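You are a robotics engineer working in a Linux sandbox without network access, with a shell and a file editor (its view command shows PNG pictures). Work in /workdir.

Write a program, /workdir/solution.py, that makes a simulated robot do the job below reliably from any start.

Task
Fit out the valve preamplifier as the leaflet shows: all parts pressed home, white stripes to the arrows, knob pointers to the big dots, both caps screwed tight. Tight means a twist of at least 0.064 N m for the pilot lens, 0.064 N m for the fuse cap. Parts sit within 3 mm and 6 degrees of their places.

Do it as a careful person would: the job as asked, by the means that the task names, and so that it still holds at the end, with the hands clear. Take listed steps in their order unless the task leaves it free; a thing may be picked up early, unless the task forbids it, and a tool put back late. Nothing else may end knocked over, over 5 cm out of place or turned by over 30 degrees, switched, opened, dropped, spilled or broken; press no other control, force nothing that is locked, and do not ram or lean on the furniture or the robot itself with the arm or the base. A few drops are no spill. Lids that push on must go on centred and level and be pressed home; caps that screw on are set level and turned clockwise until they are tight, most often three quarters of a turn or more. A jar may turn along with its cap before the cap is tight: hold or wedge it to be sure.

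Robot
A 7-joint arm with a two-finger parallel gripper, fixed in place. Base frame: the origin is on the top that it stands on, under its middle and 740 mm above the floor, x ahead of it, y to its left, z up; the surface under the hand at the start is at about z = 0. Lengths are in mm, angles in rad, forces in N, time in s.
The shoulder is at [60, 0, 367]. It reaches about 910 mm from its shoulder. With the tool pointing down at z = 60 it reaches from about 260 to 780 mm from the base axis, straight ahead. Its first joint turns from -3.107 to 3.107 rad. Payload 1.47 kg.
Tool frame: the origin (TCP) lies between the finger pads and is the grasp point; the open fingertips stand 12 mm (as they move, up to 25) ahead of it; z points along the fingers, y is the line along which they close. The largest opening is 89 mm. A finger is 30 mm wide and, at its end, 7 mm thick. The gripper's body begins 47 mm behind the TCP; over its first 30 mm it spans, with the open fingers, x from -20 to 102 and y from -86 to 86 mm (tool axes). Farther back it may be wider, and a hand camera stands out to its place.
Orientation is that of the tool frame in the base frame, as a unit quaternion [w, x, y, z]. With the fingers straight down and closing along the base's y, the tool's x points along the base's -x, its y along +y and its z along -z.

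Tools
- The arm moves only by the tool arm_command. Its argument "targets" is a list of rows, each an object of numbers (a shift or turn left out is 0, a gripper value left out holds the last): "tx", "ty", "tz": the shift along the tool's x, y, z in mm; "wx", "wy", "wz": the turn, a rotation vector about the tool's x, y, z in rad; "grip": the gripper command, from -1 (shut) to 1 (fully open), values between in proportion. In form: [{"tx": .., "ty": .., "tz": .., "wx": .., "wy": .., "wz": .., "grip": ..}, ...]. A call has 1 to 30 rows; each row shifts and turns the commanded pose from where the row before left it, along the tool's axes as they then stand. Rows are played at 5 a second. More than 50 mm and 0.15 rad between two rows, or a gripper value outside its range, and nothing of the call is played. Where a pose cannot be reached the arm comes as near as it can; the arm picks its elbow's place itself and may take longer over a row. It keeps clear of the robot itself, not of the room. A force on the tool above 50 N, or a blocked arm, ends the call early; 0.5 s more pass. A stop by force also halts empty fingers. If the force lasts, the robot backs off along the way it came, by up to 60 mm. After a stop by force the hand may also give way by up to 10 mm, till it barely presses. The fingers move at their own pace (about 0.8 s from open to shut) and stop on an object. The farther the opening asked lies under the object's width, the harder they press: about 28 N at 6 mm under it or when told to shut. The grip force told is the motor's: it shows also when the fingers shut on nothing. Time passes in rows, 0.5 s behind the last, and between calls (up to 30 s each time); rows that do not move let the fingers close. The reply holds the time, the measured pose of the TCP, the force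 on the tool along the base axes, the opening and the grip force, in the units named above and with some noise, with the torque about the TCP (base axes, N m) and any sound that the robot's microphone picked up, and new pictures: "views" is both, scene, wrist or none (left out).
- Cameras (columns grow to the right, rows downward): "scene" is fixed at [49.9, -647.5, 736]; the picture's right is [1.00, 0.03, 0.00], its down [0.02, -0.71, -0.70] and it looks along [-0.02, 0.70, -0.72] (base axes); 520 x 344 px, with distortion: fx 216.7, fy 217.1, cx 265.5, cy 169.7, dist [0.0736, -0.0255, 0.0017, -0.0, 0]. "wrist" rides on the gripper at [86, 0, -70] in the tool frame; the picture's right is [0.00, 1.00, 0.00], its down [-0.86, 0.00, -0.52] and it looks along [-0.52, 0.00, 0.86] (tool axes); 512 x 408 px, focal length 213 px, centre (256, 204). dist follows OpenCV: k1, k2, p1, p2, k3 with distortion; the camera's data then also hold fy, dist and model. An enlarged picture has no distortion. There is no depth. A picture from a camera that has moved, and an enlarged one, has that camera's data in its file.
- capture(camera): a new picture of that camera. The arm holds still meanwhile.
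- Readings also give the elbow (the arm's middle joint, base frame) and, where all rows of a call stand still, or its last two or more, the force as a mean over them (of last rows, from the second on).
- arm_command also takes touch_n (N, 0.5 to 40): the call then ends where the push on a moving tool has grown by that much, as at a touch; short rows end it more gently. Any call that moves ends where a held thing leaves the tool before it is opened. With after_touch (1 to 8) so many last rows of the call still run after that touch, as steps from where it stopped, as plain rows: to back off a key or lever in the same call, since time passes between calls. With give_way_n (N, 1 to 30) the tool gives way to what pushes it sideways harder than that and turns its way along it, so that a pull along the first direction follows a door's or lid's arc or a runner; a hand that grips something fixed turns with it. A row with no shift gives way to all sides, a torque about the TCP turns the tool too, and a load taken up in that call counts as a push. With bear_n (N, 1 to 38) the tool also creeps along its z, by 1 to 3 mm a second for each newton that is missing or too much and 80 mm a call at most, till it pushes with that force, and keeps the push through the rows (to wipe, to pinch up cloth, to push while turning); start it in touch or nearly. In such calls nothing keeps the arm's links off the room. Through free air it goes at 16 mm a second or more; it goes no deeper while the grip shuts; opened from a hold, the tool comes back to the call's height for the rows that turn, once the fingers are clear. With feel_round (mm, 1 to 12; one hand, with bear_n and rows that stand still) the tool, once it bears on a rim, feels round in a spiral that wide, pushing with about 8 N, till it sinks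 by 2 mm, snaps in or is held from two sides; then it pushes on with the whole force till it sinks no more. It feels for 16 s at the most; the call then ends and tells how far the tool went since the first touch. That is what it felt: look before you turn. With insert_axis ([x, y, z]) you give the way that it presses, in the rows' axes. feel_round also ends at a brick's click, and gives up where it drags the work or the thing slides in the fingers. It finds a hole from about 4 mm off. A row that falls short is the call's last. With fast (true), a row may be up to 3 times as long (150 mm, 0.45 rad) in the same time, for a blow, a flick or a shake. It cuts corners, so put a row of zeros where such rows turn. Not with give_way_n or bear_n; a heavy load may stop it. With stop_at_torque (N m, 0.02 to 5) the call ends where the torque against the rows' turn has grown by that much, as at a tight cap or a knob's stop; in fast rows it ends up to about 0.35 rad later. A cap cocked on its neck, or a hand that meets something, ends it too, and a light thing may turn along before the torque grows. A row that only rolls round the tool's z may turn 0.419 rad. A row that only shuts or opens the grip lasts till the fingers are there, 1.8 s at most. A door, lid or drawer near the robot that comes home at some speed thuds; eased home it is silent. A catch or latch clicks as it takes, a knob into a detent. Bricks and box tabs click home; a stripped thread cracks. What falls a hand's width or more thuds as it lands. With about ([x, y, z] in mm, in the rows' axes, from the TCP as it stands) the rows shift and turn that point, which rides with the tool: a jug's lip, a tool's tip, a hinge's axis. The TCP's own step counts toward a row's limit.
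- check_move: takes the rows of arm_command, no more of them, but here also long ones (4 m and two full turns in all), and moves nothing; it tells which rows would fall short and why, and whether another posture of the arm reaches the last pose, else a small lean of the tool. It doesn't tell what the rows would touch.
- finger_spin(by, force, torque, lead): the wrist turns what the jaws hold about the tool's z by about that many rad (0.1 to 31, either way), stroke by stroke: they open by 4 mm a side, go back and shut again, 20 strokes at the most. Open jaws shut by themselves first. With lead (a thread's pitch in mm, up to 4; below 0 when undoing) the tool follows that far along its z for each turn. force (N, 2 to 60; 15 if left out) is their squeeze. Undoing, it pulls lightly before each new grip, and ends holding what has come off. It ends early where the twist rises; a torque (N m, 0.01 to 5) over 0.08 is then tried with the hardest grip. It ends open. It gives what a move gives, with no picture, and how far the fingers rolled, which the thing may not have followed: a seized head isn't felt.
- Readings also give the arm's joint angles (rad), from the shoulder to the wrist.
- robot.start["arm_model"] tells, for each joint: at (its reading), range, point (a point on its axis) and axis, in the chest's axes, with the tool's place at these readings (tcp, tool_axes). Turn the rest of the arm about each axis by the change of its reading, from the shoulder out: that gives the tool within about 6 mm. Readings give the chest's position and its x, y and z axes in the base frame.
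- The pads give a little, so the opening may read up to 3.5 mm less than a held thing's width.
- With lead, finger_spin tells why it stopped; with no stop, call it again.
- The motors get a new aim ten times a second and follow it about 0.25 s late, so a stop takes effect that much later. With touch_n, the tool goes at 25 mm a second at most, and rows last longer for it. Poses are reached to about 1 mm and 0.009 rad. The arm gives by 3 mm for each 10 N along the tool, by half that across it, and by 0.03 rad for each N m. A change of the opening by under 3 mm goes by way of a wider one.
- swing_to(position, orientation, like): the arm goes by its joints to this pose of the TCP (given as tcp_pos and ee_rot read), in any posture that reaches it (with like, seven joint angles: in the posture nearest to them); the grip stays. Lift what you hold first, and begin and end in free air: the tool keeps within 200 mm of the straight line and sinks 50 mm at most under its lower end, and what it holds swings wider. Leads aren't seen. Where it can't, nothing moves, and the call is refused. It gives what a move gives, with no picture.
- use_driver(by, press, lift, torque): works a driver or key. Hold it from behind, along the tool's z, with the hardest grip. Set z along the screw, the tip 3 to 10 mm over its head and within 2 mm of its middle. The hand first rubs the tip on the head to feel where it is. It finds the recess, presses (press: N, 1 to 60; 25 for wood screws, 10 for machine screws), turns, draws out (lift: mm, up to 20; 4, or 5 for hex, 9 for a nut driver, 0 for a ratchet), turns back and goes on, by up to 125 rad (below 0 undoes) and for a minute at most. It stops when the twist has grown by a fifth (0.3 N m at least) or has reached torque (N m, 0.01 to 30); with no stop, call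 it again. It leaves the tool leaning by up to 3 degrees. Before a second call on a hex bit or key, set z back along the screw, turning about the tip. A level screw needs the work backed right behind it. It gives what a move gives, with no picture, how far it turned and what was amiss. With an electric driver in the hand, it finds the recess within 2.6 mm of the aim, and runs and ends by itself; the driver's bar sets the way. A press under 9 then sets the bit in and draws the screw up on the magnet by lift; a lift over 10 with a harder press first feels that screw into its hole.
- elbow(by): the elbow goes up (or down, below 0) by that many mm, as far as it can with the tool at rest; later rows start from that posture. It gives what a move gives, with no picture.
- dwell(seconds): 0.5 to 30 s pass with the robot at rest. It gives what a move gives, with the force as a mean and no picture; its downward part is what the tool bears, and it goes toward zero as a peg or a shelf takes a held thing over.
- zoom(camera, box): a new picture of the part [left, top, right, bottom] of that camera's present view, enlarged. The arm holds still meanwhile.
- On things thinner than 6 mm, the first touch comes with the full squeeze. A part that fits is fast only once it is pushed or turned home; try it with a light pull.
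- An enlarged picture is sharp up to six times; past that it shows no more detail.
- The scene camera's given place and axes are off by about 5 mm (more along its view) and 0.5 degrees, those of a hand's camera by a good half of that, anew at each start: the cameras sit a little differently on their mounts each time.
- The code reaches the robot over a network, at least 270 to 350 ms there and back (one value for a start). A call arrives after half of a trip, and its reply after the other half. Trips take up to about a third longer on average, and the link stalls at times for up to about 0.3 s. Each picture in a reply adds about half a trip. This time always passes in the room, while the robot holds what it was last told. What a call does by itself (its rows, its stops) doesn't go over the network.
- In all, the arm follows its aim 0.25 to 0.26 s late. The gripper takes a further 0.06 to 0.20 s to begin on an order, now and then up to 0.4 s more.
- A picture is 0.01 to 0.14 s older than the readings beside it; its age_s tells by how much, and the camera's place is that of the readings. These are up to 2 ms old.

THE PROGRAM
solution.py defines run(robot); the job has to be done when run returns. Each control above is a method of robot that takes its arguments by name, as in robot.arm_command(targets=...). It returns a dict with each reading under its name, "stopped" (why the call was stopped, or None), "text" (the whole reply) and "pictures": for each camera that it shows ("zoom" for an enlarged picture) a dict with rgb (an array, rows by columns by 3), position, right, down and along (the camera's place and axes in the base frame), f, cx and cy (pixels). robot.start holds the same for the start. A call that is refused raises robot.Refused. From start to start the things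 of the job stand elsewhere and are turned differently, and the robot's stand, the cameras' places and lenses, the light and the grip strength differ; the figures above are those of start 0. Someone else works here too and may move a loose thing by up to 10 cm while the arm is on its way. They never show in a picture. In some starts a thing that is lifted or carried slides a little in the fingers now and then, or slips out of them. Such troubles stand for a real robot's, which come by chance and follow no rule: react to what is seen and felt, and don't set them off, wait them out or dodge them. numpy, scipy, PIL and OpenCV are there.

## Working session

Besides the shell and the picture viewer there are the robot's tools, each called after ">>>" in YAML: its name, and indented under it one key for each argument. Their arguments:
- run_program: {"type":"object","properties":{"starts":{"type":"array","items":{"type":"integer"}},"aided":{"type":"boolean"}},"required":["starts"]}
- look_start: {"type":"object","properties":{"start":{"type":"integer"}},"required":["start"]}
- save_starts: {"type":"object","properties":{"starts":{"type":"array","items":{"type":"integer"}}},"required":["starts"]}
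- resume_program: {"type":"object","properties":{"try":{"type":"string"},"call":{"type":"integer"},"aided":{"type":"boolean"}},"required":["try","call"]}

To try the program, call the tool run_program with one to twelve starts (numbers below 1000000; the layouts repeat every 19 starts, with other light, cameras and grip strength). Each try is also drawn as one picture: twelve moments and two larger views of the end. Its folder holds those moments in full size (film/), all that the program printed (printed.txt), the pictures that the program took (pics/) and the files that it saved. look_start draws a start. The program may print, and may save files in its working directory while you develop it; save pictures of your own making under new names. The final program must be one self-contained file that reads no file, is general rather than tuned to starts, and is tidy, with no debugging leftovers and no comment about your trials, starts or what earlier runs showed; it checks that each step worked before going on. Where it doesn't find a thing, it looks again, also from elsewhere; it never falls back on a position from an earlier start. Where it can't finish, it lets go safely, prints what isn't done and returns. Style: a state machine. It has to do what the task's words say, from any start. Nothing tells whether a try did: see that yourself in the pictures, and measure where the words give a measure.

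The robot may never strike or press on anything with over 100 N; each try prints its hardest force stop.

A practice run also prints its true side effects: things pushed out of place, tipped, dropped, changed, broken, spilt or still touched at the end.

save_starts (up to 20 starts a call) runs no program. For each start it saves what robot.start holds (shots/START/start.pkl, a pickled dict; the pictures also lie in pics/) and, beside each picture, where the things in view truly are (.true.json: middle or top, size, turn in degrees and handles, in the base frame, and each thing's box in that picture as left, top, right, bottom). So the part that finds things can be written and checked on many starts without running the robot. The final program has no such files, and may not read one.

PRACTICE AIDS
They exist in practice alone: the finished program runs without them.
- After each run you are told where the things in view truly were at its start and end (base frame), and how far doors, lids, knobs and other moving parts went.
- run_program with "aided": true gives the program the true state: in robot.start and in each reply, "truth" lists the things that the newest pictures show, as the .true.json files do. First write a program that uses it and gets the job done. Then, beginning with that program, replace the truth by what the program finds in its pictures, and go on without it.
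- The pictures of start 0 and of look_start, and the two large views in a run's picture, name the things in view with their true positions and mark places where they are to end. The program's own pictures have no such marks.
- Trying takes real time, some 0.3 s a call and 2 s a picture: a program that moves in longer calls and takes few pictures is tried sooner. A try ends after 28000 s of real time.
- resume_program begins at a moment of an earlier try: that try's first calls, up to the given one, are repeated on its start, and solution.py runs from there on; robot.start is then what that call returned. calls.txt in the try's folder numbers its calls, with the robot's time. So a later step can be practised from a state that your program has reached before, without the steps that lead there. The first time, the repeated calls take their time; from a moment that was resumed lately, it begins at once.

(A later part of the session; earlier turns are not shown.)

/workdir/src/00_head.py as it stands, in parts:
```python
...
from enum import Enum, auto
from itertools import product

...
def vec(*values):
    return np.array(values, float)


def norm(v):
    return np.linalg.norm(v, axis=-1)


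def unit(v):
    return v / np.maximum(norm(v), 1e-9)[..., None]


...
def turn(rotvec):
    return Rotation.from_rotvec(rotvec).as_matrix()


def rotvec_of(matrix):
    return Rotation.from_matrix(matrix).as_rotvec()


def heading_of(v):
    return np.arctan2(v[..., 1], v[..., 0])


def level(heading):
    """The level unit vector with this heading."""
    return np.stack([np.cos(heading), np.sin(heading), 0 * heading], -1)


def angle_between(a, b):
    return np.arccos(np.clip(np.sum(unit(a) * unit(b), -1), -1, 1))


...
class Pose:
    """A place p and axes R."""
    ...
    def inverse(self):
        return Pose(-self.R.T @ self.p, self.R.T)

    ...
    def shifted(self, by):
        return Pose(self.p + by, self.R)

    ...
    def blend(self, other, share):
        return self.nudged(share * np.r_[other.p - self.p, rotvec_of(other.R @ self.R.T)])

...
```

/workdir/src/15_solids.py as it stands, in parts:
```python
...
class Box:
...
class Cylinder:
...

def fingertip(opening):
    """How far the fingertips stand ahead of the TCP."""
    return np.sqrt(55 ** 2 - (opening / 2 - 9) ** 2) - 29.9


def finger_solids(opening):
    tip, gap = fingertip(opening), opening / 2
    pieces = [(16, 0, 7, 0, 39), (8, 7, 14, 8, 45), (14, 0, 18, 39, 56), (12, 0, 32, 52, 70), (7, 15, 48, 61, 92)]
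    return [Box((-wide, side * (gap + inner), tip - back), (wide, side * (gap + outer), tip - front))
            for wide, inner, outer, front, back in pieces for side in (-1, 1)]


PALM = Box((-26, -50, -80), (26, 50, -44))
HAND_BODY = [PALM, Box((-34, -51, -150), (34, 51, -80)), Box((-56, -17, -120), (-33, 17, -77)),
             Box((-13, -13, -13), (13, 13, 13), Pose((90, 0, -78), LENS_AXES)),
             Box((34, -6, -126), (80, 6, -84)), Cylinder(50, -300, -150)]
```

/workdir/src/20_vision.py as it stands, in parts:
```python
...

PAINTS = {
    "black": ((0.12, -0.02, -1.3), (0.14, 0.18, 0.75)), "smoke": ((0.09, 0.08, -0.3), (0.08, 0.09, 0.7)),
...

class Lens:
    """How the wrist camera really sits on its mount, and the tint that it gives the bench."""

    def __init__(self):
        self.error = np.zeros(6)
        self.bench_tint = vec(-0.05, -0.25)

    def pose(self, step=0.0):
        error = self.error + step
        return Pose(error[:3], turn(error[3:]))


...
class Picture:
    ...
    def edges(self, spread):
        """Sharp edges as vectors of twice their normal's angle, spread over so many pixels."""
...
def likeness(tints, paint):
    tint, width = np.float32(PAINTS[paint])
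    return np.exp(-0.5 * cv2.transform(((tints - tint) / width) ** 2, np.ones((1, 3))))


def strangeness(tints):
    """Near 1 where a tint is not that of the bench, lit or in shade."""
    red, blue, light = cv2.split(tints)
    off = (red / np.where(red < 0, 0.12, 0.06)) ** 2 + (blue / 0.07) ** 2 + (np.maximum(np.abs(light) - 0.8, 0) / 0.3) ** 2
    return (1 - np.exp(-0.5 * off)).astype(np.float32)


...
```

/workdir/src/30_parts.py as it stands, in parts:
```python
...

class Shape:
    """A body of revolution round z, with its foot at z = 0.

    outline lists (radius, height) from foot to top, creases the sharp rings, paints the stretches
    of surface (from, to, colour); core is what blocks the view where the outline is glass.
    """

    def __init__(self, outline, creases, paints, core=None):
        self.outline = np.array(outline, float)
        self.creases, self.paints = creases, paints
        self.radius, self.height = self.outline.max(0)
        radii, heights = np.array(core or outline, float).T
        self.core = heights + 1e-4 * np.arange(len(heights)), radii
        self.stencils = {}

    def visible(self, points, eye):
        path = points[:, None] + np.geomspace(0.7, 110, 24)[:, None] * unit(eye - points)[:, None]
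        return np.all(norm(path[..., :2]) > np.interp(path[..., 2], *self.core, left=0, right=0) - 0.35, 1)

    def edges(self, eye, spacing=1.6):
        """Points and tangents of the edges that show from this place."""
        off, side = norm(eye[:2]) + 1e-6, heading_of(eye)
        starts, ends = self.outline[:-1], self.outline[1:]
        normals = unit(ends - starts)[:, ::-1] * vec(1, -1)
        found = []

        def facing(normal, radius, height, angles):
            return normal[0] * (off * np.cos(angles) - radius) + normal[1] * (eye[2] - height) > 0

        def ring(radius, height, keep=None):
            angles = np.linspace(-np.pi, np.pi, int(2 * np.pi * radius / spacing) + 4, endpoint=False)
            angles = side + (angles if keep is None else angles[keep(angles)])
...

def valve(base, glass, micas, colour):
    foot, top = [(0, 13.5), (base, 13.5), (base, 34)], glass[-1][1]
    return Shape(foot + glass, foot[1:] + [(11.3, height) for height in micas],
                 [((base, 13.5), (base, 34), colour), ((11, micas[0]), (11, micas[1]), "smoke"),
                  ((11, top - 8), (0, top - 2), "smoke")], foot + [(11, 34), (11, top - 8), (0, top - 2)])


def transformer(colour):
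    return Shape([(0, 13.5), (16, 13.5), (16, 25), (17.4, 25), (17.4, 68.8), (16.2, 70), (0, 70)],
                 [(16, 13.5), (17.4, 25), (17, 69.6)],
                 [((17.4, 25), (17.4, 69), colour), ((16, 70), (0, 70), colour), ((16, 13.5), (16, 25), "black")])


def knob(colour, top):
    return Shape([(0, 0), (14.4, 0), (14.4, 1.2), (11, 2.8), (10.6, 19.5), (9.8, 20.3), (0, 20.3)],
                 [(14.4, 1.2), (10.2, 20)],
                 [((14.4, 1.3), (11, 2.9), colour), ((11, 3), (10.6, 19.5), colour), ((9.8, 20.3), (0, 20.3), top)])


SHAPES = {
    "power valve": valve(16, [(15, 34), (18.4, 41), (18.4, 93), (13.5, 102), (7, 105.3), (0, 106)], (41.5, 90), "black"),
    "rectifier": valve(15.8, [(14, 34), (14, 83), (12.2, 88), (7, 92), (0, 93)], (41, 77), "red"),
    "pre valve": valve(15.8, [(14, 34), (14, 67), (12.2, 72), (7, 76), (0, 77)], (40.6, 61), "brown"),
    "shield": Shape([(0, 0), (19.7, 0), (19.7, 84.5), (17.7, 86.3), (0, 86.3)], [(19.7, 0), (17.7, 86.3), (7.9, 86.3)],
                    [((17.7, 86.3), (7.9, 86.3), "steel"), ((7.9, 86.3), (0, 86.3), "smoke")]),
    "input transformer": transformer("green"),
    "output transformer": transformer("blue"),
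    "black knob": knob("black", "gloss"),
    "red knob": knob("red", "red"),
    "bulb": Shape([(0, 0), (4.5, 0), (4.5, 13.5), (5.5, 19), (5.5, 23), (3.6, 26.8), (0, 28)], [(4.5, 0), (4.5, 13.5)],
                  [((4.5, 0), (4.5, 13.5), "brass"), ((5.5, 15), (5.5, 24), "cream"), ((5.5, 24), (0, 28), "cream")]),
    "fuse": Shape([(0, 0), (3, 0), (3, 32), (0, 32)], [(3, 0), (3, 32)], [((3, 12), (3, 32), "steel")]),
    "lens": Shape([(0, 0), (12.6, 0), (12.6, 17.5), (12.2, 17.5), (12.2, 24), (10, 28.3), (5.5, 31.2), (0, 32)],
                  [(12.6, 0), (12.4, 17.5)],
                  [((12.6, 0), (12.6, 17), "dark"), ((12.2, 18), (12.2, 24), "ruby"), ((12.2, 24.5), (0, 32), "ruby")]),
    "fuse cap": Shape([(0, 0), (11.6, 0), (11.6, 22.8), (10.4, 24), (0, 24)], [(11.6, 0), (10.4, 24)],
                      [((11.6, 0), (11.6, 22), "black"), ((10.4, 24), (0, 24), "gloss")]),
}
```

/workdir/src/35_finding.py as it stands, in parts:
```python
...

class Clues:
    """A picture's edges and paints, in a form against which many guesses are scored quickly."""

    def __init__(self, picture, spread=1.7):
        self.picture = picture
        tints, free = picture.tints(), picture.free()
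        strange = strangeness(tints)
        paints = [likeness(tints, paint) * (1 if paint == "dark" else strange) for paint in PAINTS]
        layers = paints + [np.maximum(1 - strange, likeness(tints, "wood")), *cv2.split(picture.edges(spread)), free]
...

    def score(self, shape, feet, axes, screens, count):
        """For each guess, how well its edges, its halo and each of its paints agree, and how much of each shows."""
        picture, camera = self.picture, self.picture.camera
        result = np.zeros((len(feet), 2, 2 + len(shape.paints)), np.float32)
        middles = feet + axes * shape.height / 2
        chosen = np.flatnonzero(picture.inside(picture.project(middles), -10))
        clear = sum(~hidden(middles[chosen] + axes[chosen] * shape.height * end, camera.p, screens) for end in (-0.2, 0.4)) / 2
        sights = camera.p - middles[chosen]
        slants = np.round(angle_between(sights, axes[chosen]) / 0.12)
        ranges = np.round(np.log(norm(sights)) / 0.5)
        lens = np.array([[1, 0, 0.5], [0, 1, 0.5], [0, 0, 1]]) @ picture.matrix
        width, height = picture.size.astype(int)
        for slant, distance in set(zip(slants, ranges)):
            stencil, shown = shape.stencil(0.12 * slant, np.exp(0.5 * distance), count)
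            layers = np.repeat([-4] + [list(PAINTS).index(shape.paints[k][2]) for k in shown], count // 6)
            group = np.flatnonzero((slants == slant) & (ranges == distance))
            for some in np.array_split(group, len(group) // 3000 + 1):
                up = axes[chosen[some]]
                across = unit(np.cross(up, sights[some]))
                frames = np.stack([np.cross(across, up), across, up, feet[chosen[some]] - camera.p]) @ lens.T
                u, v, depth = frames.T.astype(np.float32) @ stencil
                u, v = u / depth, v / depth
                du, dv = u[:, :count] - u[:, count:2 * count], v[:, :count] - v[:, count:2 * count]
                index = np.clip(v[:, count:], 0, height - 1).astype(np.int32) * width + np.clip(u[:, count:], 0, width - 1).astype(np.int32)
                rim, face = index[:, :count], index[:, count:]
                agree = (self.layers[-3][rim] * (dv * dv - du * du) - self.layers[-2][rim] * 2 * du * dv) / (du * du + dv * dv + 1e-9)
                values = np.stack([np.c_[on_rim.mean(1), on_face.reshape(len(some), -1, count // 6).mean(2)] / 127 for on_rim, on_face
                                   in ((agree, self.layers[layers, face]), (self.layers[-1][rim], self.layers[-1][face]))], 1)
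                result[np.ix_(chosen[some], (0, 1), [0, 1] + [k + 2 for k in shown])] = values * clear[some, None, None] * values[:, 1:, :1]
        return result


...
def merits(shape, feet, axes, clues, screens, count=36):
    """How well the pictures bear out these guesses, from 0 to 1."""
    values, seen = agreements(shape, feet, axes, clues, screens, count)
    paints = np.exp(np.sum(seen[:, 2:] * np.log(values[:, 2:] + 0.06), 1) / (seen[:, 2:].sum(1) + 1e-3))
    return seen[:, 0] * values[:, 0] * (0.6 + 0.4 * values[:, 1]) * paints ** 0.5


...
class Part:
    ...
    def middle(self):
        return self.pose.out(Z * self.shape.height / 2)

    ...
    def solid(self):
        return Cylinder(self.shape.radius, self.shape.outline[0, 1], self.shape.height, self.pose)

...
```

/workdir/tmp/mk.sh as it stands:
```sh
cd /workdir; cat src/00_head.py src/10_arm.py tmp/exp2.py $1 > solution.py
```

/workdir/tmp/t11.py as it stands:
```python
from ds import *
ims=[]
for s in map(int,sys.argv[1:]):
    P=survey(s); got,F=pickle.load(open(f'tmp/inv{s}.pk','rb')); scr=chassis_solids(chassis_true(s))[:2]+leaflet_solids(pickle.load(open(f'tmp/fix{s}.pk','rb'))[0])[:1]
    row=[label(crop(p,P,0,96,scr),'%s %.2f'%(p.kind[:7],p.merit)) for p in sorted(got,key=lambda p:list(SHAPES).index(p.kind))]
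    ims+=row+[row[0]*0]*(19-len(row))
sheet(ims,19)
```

View /workdir/tmp/a.png

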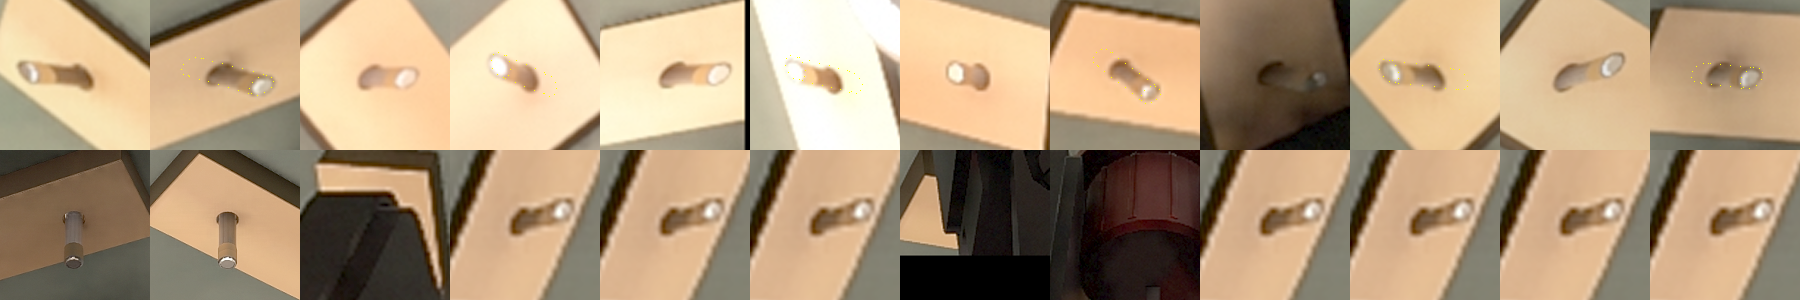

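```bash
cd /workdir
cat > src/10_arm.py <<'E'


# ----------------------------------------------------------------------- arm

SHOULDER = vec(60, 0, 367)
FULL_OPENING = 88.8
LENS_PLACE = vec(86, 0, -70)
LENS_AXES = np.array([[0, 1, 0], [-0.8564, 0, -0.5164], [-0.5164, 0, 0.8564]]).T
STRAIGHT_DOWN = np.diag([-1.0, 1, -1])


def bearing(p):
    return heading_of(p - SHOULDER)


def stretch(p):
    return norm((p - SHOULDER)[..., :2])


def wrist_axes(side, roll, lean):
    """Tool axes from a bearing, and a roll and a lean counted from it. At roll 0 the camera looks outward."""
    return turn(np.multiply.outer(side, Z)) @ turn(lean) @ turn(np.multiply.outer(roll, Z)) @ STRAIGHT_DOWN


def wrist_parts(p, R):
    """The roll and the lean of these tool axes at this place."""
    axes = turn(np.multiply.outer(-bearing(p), Z)) @ R
    lean = unit(np.cross(-Z, axes[..., 2])) * angle_between(-Z, axes[..., 2])[..., None]
    return heading_of(-(turn(-lean) @ axes)[..., 0]) % (2 * np.pi), lean


def strain(p, R):
    """How awkward these poses are for the arm: from 0, to infinite where it cannot take them."""
    roll, lean = wrist_parts(p, R)
    back = SHOULDER - p + 247 * R[..., 2]
    along = np.sum(back * R[..., 2], -1)
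    span = np.hypot(along, np.sqrt(np.maximum(np.sum(back * back, -1) - along ** 2, 0)) - 76)
    room = np.stack([(645 - span) / 40, (span - 135) / 60, (np.pi - np.abs(roll - np.pi) - 0.55) / 0.5,
                     (1.15 - norm(lean)) / 0.8, (norm(back[..., :2]) - 170) / 60])
    return np.where(room.min(0) > 0, np.sum((1 - np.minimum(room, 1)) ** 2, 0), np.inf)


def arc(start, goal):
    """Poses along a swing round the base on which the wrist keeps off its end stop."""
    def spread(pose):
        roll, lean = wrist_parts(pose.p, pose.R)
        return np.r_[stretch(pose.p), bearing(pose.p), pose.p[2], roll, lean]

    first, last = spread(start), spread(goal)
    change = np.abs(last - first)
    way = np.hypot(norm(change[[0, 2]]), change[1] * max(first[0], last[0]))
    count = int(max(way / 46, (abs(last[1] + last[3] - first[1] - first[3]) + norm(change[4:])) / 0.14)) + 1
    return [Pose(SHOULDER * vec(1, 1, 0) + radius * level(side) + z * Z, wrist_axes(side, roll, lean))
            for radius, side, z, roll, *lean in np.linspace(first, last, count + 1)[1:]]


class Arm:
    """Moves the tool. Every move is counted from the measured pose, so that errors do not add up."""

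    def __init__(self, robot):
        self.robot = robot
        self.reply = robot.start
        self.news = ""

    @property
    def pose(self):
        w, x, y, z = self.reply["ee_rot"]
        return Pose(self.reply["tcp_pos"], Rotation.from_quat([x, y, z, w]).as_matrix())

    @property
    def force(self):
        return np.array(self.reply["ft_force"], float)

    @property
    def width(self):
        return float(self.reply["width"])

    def call(self, control, **arguments):
        self.reply = getattr(self.robot, control)(**arguments)
        self.news += self.reply["text"]
        return not self.reply["stopped"] and "out of reach" not in self.reply["text"]

    def rows(self, poses, step=48.0, roll=0.148):
        """The rows that lead in straight legs through these poses."""
        rows, at = [], self.pose
        for goal in poses:
            shift, angle = at.gap(goal)
            count = max(int(np.ceil(max(shift / step, angle / roll))), 1)
            for here in [at.blend(goal, (k + 1) / count) for k in range(count)]:
                move = at.inverse() @ here
                rows.append(dict(zip(("tx", "ty", "tz", "wx", "wy", "wz"), map(float, np.r_[move.p, rotvec_of(move.R)]))))
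                at = here
        return rows

    def follow(self, poses, step=48.0, opening=None, **options):
        """Goes through these poses; tells whether nothing stopped it."""
        rows = self.rows(poses, step)
        if opening is not None:
            rows[0].update(self.grip_row(opening))
        return all(self.call("arm_command", targets=rows[first:first + 30], **options) for first in range(0, len(rows), 30))

    def shift(self, by, step=48.0, **options):
        return self.follow([self.pose.shifted(by)], step, **options)

    def close_in(self, goal, way, stations, step=10.0, **options):
        """Nears a pose from along this way, halting at these distances to put its course right."""
        return all(self.follow([goal.shifted(way * distance)], step, **options) for distance in stations)

    @staticmethod
    def grip_row(opening):
        return {"grip": float(np.clip(2 * opening / FULL_OPENING - 1, -1, 1))}

    def grip(self, opening):
        self.call("arm_command", targets=[self.grip_row(opening)])

    def can_follow(self, poses):
        """Asks the robot whether these poses, which lie close together, are in reach one after the other."""
        some = [poses[k] for k in np.unique(np.linspace(len(poses) - 1, 0, 28).round().astype(int))]
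        try:
            return "every row is in reach" in self.robot.check_move(targets=self.rows(some, 4000.0, 3.0))["text"]
        except self.robot.Refused:
            return False
E
python3 - <<'E'
s=open('src/15_solids.py').read()
a=s.index('def fingertip')
s=s[:a]+'''def fingertip(opening):
    """How far the fingertips stand ahead of the TCP."""
    return np.sqrt(55 ** 2 - (opening / 2 - 9) ** 2) - 29.9


def finger_solids(opening):
    tip, gap = fingertip(opening), opening / 2
    pieces = [(16, 0, 7, 0, 39), (8, 7, 14, 8, 45), (14, 0, 18, 39, 56), (12, 0, 32, 52, 70), (7, 15, 48, 61, 92)]
    return [Box((-wide, side * (gap + inner), tip - back), (wide, side * (gap + outer), tip - front))
            for wide, inner, outer, front, back in pieces for side in (-1, 1)]


PALM = Box((-26, -50, -80), (26, 50, -44))
CAMERA_BODY = Box((-15, -15, -15), (15, 15, 15), Pose((90, 0, -78), LENS_AXES))
HAND_BODY = [PALM, CAMERA_BODY, Box((-36, -53, -150), (36, 53, -80)), Box((-59, -20, -120), (-33, 20, -75)),
             Box((34, -8, -126), (80, 8, -84)), Cylinder(58, -300, -150)]


@lru_cache(None)
def hand_points(*openings):
    """Points all over the hand, with the fingers at each of these openings."""
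    fingers = [solid.skin(8 if k < 4 else 15) for opening in openings for k, solid in enumerate(finger_solids(opening))]
    return np.concatenate(fingers + [solid.skin(15 if solid.bound < 70 else 26) for solid in HAND_BODY])


class Relief:
    """How high things stand on a square of the bench, with several margins round them."""

    def __init__(self, solids, middle, half, cell, margins):
        self.corner, self.cell, self.margins = vec(middle[0] - half, middle[1] - half), cell, margins
        self.count = int(2 * half / cell)
        heights = np.zeros((self.count, self.count), np.float32)
        for skin in sorted((solid.skin(999 if isinstance(solid, Box) else 8) for solid in solids), key=lambda skin: skin[:, 2].max()):
            corners = np.round(16 * ((skin[:, :2] - self.corner) / cell - 0.5)).astype(np.int32)
            cv2.fillConvexPoly(heights, cv2.convexHull(corners), float(skin[:, 2].max()), shift=4)
        discs = [cv2.getStructuringElement(cv2.MORPH_ELLIPSE, (2 * int(margin / cell) + 1,) * 2) for margin in margins]
        self.layers = [np.maximum(cv2.dilate(heights, disc) + margin, 0).ravel() for disc, margin in zip(discs, margins)]

    def clearance(self, points, p, R):
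        """For each pose, the widest margin that all these points of the tool keep; 0 where they keep none."""
        found = np.zeros(len(p))
        for some in np.array_split(np.arange(len(p)), len(p) // 300 + 1):
            x, y, z = (R[some].astype(np.float32) @ points.T.astype(np.float32) + p[some, :, None].astype(np.float32)).transpose(1, 0, 2)
            column, row = (np.clip((along - corner) / self.cell, 0, self.count - 1).astype(np.int32) for along, corner in zip((x, y), self.corner))
            for layer, margin in zip(self.layers, self.margins):
                found[some[np.all(z > layer[row * self.count + column], 1)]] = margin
        return found
'''
open('src/15_solids.py','w').write(s)
h=open('src/00_head.py').read()
h=h.replace("from itertools import product","from functools import lru_cache\nfrom itertools import product").rstrip()+"\n"
open('src/00_head.py','w').write(h)

v=open('src/20_vision.py').read()
a=v.index('PAINTS = {'); b=v.index('class Lens')
v=v[:a]+'''# Each paint's tint and its spread: red and blue against green, and brightness, all as logarithms.
PAINTS = {
    "black": ((0.08, -0.04, -1.3), (0.14, 0.15, 0.75)), "smoke": ((0.09, 0.08, -0.2), (0.08, 0.09, 0.7)),
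    "gloss": ((0.12, 0.06, -0.1), (0.11, 0.12, 1.0)), "steel": ((0.02, 0.16, 0.7), (0.12, 0.12, 0.6)),
    "red": ((1.15, -0.15, -0.7), (0.45, 0.22, 1.0)), "pink": ((0.6, 0.06, 0.2), (0.55, 0.16, 0.8)),
    "brown": ((0.47, -0.29, -0.65), (0.16, 0.17, 0.6)), "brass": ((0.16, -0.68, -0.9), (0.12, 0.27, 0.7)),
    "green": ((-0.52, -0.33, -0.3), (0.24, 0.2, 1.0)), "blue": ((-0.27, 0.55, -0.2), (0.22, 0.2, 1.0)),
    "cream": ((0.04, 0.04, 0.6), (0.13, 0.16, 0.5)), "mirror": ((0.05, -0.08, -0.4), (0.2, 0.2, 0.9)),
    "wood": ((0.25, -0.3, 0.6), (0.2, 0.22, 0.6)),
}


'''+v[b:]
open('src/20_vision.py','w').write(v)

p=open('src/30_parts.py').read()
a=p.index('class Shape'); b=p.index('    def visible')
p=p[:a]+'''class Shape:
    """A body of revolution round z, with its foot at z = 0.

    outline lists (radius, height) from foot to top, creases the sharp rings, paints the stretches of
    surface (from, to, paint). waist is where the fingers may hold it (radius, from, to); mark is the
    course of its white line (from, to, width); core is what blocks the view where the outline is glass.
    """

    def __init__(self, outline, creases, paints, waist, mark=None, core=None):
        self.outline = np.array(outline, float)
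        self.creases, self.paints, self.waist, self.mark = creases, paints, waist, mark
        self.radius, self.height = self.outline.max(0)
        self.has_pins = self.outline[0, 1] > 0
        radii, heights = np.array(core or outline, float).T
        self.core = heights + 1e-4 * np.arange(len(heights)), radii
        self.stencils = {}

    def skin(self):
        """Points all over it."""
        outline = np.r_[[(0, 0), (9.7, 1), (9.7, 13.5)], self.outline[1:]] if self.has_pins else self.outline
        rings = np.concatenate([np.linspace(a, b, int(norm(b - a) / 4) + 2) for a, b in zip(outline, outline[1:])])
        return (rings[:, :1, None] * level(np.arange(12) * np.pi / 6) + rings[:, 1:, None] * Z).reshape(-1, 3)

'''+p[b:]
a=p.index('def valve')
p=p[:a]+'''def valve(base, glass, micas, colour):
    foot, top = [(0, 13.5), (base, 13.5), (base, 34)], glass[-1][1]
    straight = [height for radius, height in glass if radius == max(glass)[0]]
    return Shape(foot + glass, foot[1:] + [(11.3, height) for height in micas],
                 [((base, 13.5), (base, 34), colour), ((11, micas[0]), (11, micas[1]), "smoke"), ((11.3, top - 8), (2, top - 2), "smoke")],
                 (max(glass)[0], *straight), ((base, 15), (base, 32.5), 4.2), foot + [(11, 34), (11, top - 8), (0, top - 2)])


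def transformer(colour):
    return Shape([(0, 13.5), (16, 13.5), (16, 25), (17.4, 25), (17.4, 68.8), (16.2, 70), (0, 70)],
                 [(16, 13.5), (17.4, 25), (17, 69.6)],
                 [((17.4, 25), (17.4, 69), colour), ((16, 70), (0, 70), colour), ((16, 13.5), (16, 25), "black")],
                 (17.4, 25, 68), ((17.4, 28), (17.4, 66), 4.2))


def knob(colour, top):
    return Shape([(0, 0), (14.4, 0), (14.4, 1.2), (11, 2.8), (10.6, 19.5), (9.8, 20.3), (0, 20.3)],
                 [(14.4, 1.2), (10.2, 20)],
                 [((14.4, 1.3), (11, 2.9), colour), ((11, 3), (10.6, 19.5), colour), ((9.8, 20.3), (0, 20.3), top)],
                 (11, 4, 19.5), ((9.2, 20.3), (3.5, 20.3), 2.0))


SHAPES = {
    "power valve": valve(16, [(15, 34), (18.4, 41), (18.4, 93), (13.5, 102), (7, 105.3), (0, 106)], (41.5, 90), "black"),
    "rectifier": valve(15.8, [(14, 34), (14, 83), (12.2, 88), (7, 92), (0, 93)], (41, 77), "red"),
    "pre valve": valve(15.8, [(14, 34), (14, 67), (12.2, 72), (7, 76), (0, 77)], (40.6, 61), "brown"),
    "shield": Shape([(0, 0), (19.7, 0), (19.7, 84.5), (17.7, 86.3), (0, 86.3)], [(19.7, 0), (17.7, 86.3), (7.9, 86.3)],
                    [((19.7, 0), (19.7, 84), "mirror"), ((17.7, 86.3), (7.9, 86.3), "steel"), ((7.9, 86.3), (0, 86.3), "smoke")],
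                    (19.7, 20, 84)),
    "input transformer": transformer("green"),
    "output transformer": transformer("blue"),
    "black knob": knob("black", "gloss"),
    "red knob": knob("red", "pink"),
    "bulb": Shape([(0, 0), (4.5, 0), (4.5, 13.5), (5.5, 19), (5.5, 23), (3.6, 26.8), (0, 28)], [(4.5, 0), (4.5, 13.5)],
                  [((4.5, 0), (4.5, 13.5), "brass"), ((5.3, 24), (1.5, 28.4), "cream")], (5.5, 18, 24)),
    "fuse": Shape([(0, 0), (3, 0), (3, 32), (0, 32)], [(3, 0), (3, 26), (3, 32)],
                  [((3, 12), (3, 32), "mirror"), ((3, 32), (0, 32), "cream")], (3, 14, 32)),
    "lens": Shape([(0, 0), (12.6, 0), (12.6, 17.5), (12.2, 17.5), (12.2, 24), (10, 28.3), (5.5, 31.2), (0, 32)],
                  [(12.6, 0), (12.4, 17.5)],
                  [((12.6, 0), (12.6, 17), "mirror"), ((12.2, 18), (12.2, 24), "red"), ((11, 27.8), (3, 32.8), "red")], (12.4, 2, 24)),
    "fuse cap": Shape([(0, 0), (11.6, 0), (11.6, 22.8), (10.4, 24), (0, 24)], [(11.6, 0), (10.4, 24)],
                      [((11.6, 0), (11.6, 22), "black"), ((10.4, 24), (0, 24), "gloss")], (11.5, 2, 23)),
}
'''
open('src/30_parts.py','w').write(p)

s=open('src/35_finding.py').read()
a=s.index('class Clues'); b=s.index('    def score')
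s=s[:a]+'''TINT_LOW, TINT_STEP, TINT_COUNT = vec(-1.2, -1.5, -2.8), vec(0.025, 0.025, 0.2), (140, 110, 22)


@lru_cache(None)
def paint_table():
    """For each tint: how like each paint it is, and last, how like the bench or the blocks."""
    tints = np.float32(TINT_LOW + TINT_STEP * np.indices(TINT_COUNT).reshape(3, -1, 1).transpose(1, 2, 0))
    strange = strangeness(tints)
    layers = [likeness(tints, paint) * (1 if paint == "mirror" else strange) for paint in PAINTS]
    return np.array([(127 * layer[:, 0]).astype(np.int8) for layer in layers + [np.maximum(1 - strange, likeness(tints, "wood"))]])


class Clues:
    """A picture's edges and tints, in a form against which many guesses are scored quickly."""

    def __init__(self, picture, spread=1.7):
        self.picture = picture
        free, steps = picture.free(), np.round((picture.tints() - TINT_LOW) / TINT_STEP).astype(np.int32)
        self.tints = (np.ravel_multi_index(cv2.split(steps), TINT_COUNT, "clip") * free).astype(np.int32).ravel()
        self.cosine, self.sine, self.free = ((127 * layer * free).astype(np.int8).ravel() for layer in (*cv2.split(picture.edges(spread)), free))

'''+s[b:]
s=s.replace("np.repeat([-4] +","np.repeat([-1] +").replace("self.layers[-3][rim]","self.cosine[rim]").replace("self.layers[-2][rim]","self.sine[rim]")
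s=s.replace("(agree, self.layers[layers, face]), (self.layers[-1][rim], self.layers[-1][face])","(agree, paint_table()[layers, self.tints[face]]), (self.free[rim], self.free[face])")
s=s.replace("paints = np.exp(np.sum(seen[:, 2:] * np.log(values[:, 2:] + 0.06), 1) / (seen[:, 2:].sum(1) + 1e-3))","paints = np.exp((np.sum(seen[:, 2:] * np.log(values[:, 2:] + 0.03), 1) - 0.2) / (seen[:, 2:].sum(1) + 0.1))")
open('src/35_finding.py','w').write(s)
E
sh tmp/build.sh; python3 tmp/t12.py | head -16
```

```text
('black knob', False) 37 [0.39 0.89 0.5  0.57 0.63] [0.35 0.81 0.41 0.45 0.57]
('bulb', False) 16 [0.29 0.92 0.56 0.45] [0.24 0.85 0.44 0.41]
('fuse', False) 19 [0.12 0.64 0.25 0.47] [0.08 0.54 0.14 0.33]
('fuse cap', False) 19 [0.41 0.89 0.54 0.73] [0.37 0.82 0.43 0.64]
('input transformer', False) 18 [0.37 0.77 0.62 0.62 0.45] [0.32 0.52 0.41 0.48 0.16]
('lens', False) 19 [0.35 0.88 0.85 0.58 0.35] [0.31 0.8  0.78 0.41 0.22]
('output transformer', False) 16 [0.4  0.83 0.65 0.62 0.4 ] [0.31 0.64 0.51 0.41 0.21]
('power valve', False) 3 [0.31 0.59 0.04 0.22 0.66] [0.3  0.59 0.04 0.17 0.65]
('power valve', True) 24 [0.26 0.82 0.31 0.66 0.49] [0.17 0.66 0.19 0.58 0.  ]
('pre valve', False) 52 [0.34 0.86 0.54 0.49 0.67] [0.28 0.7  0.35 0.39 0.59]
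('pre valve', True) 4 [0.25 0.72 0.34 0.57 0.3 ] [0.22 0.66 0.24 0.54 0.  ]
('rectifier', False) 17 [0.34 0.84 0.51 0.42 0.69] [0.28 0.69 0.39 0.38 0.61]
('rectifier', True) 2 [0.31 0.82 0.64 0.64 0.  ] [0.27 0.78 0.62 0.62 0.  ]
('red knob', False) 38 [0.38 0.89 0.64 0.52 0.64] [0.33 0.81 0.56 0.4  0.52]
('shield', False) 56 [0.4  0.78 0.83 0.63 0.58] [0.35 0.67 0.77 0.51 0.3 ]
black knob         0 black  [0.07 0.13 0.18] [-0.14 -0.05  0.02] [-1.44 -0.96 -0.52] 0.88
```

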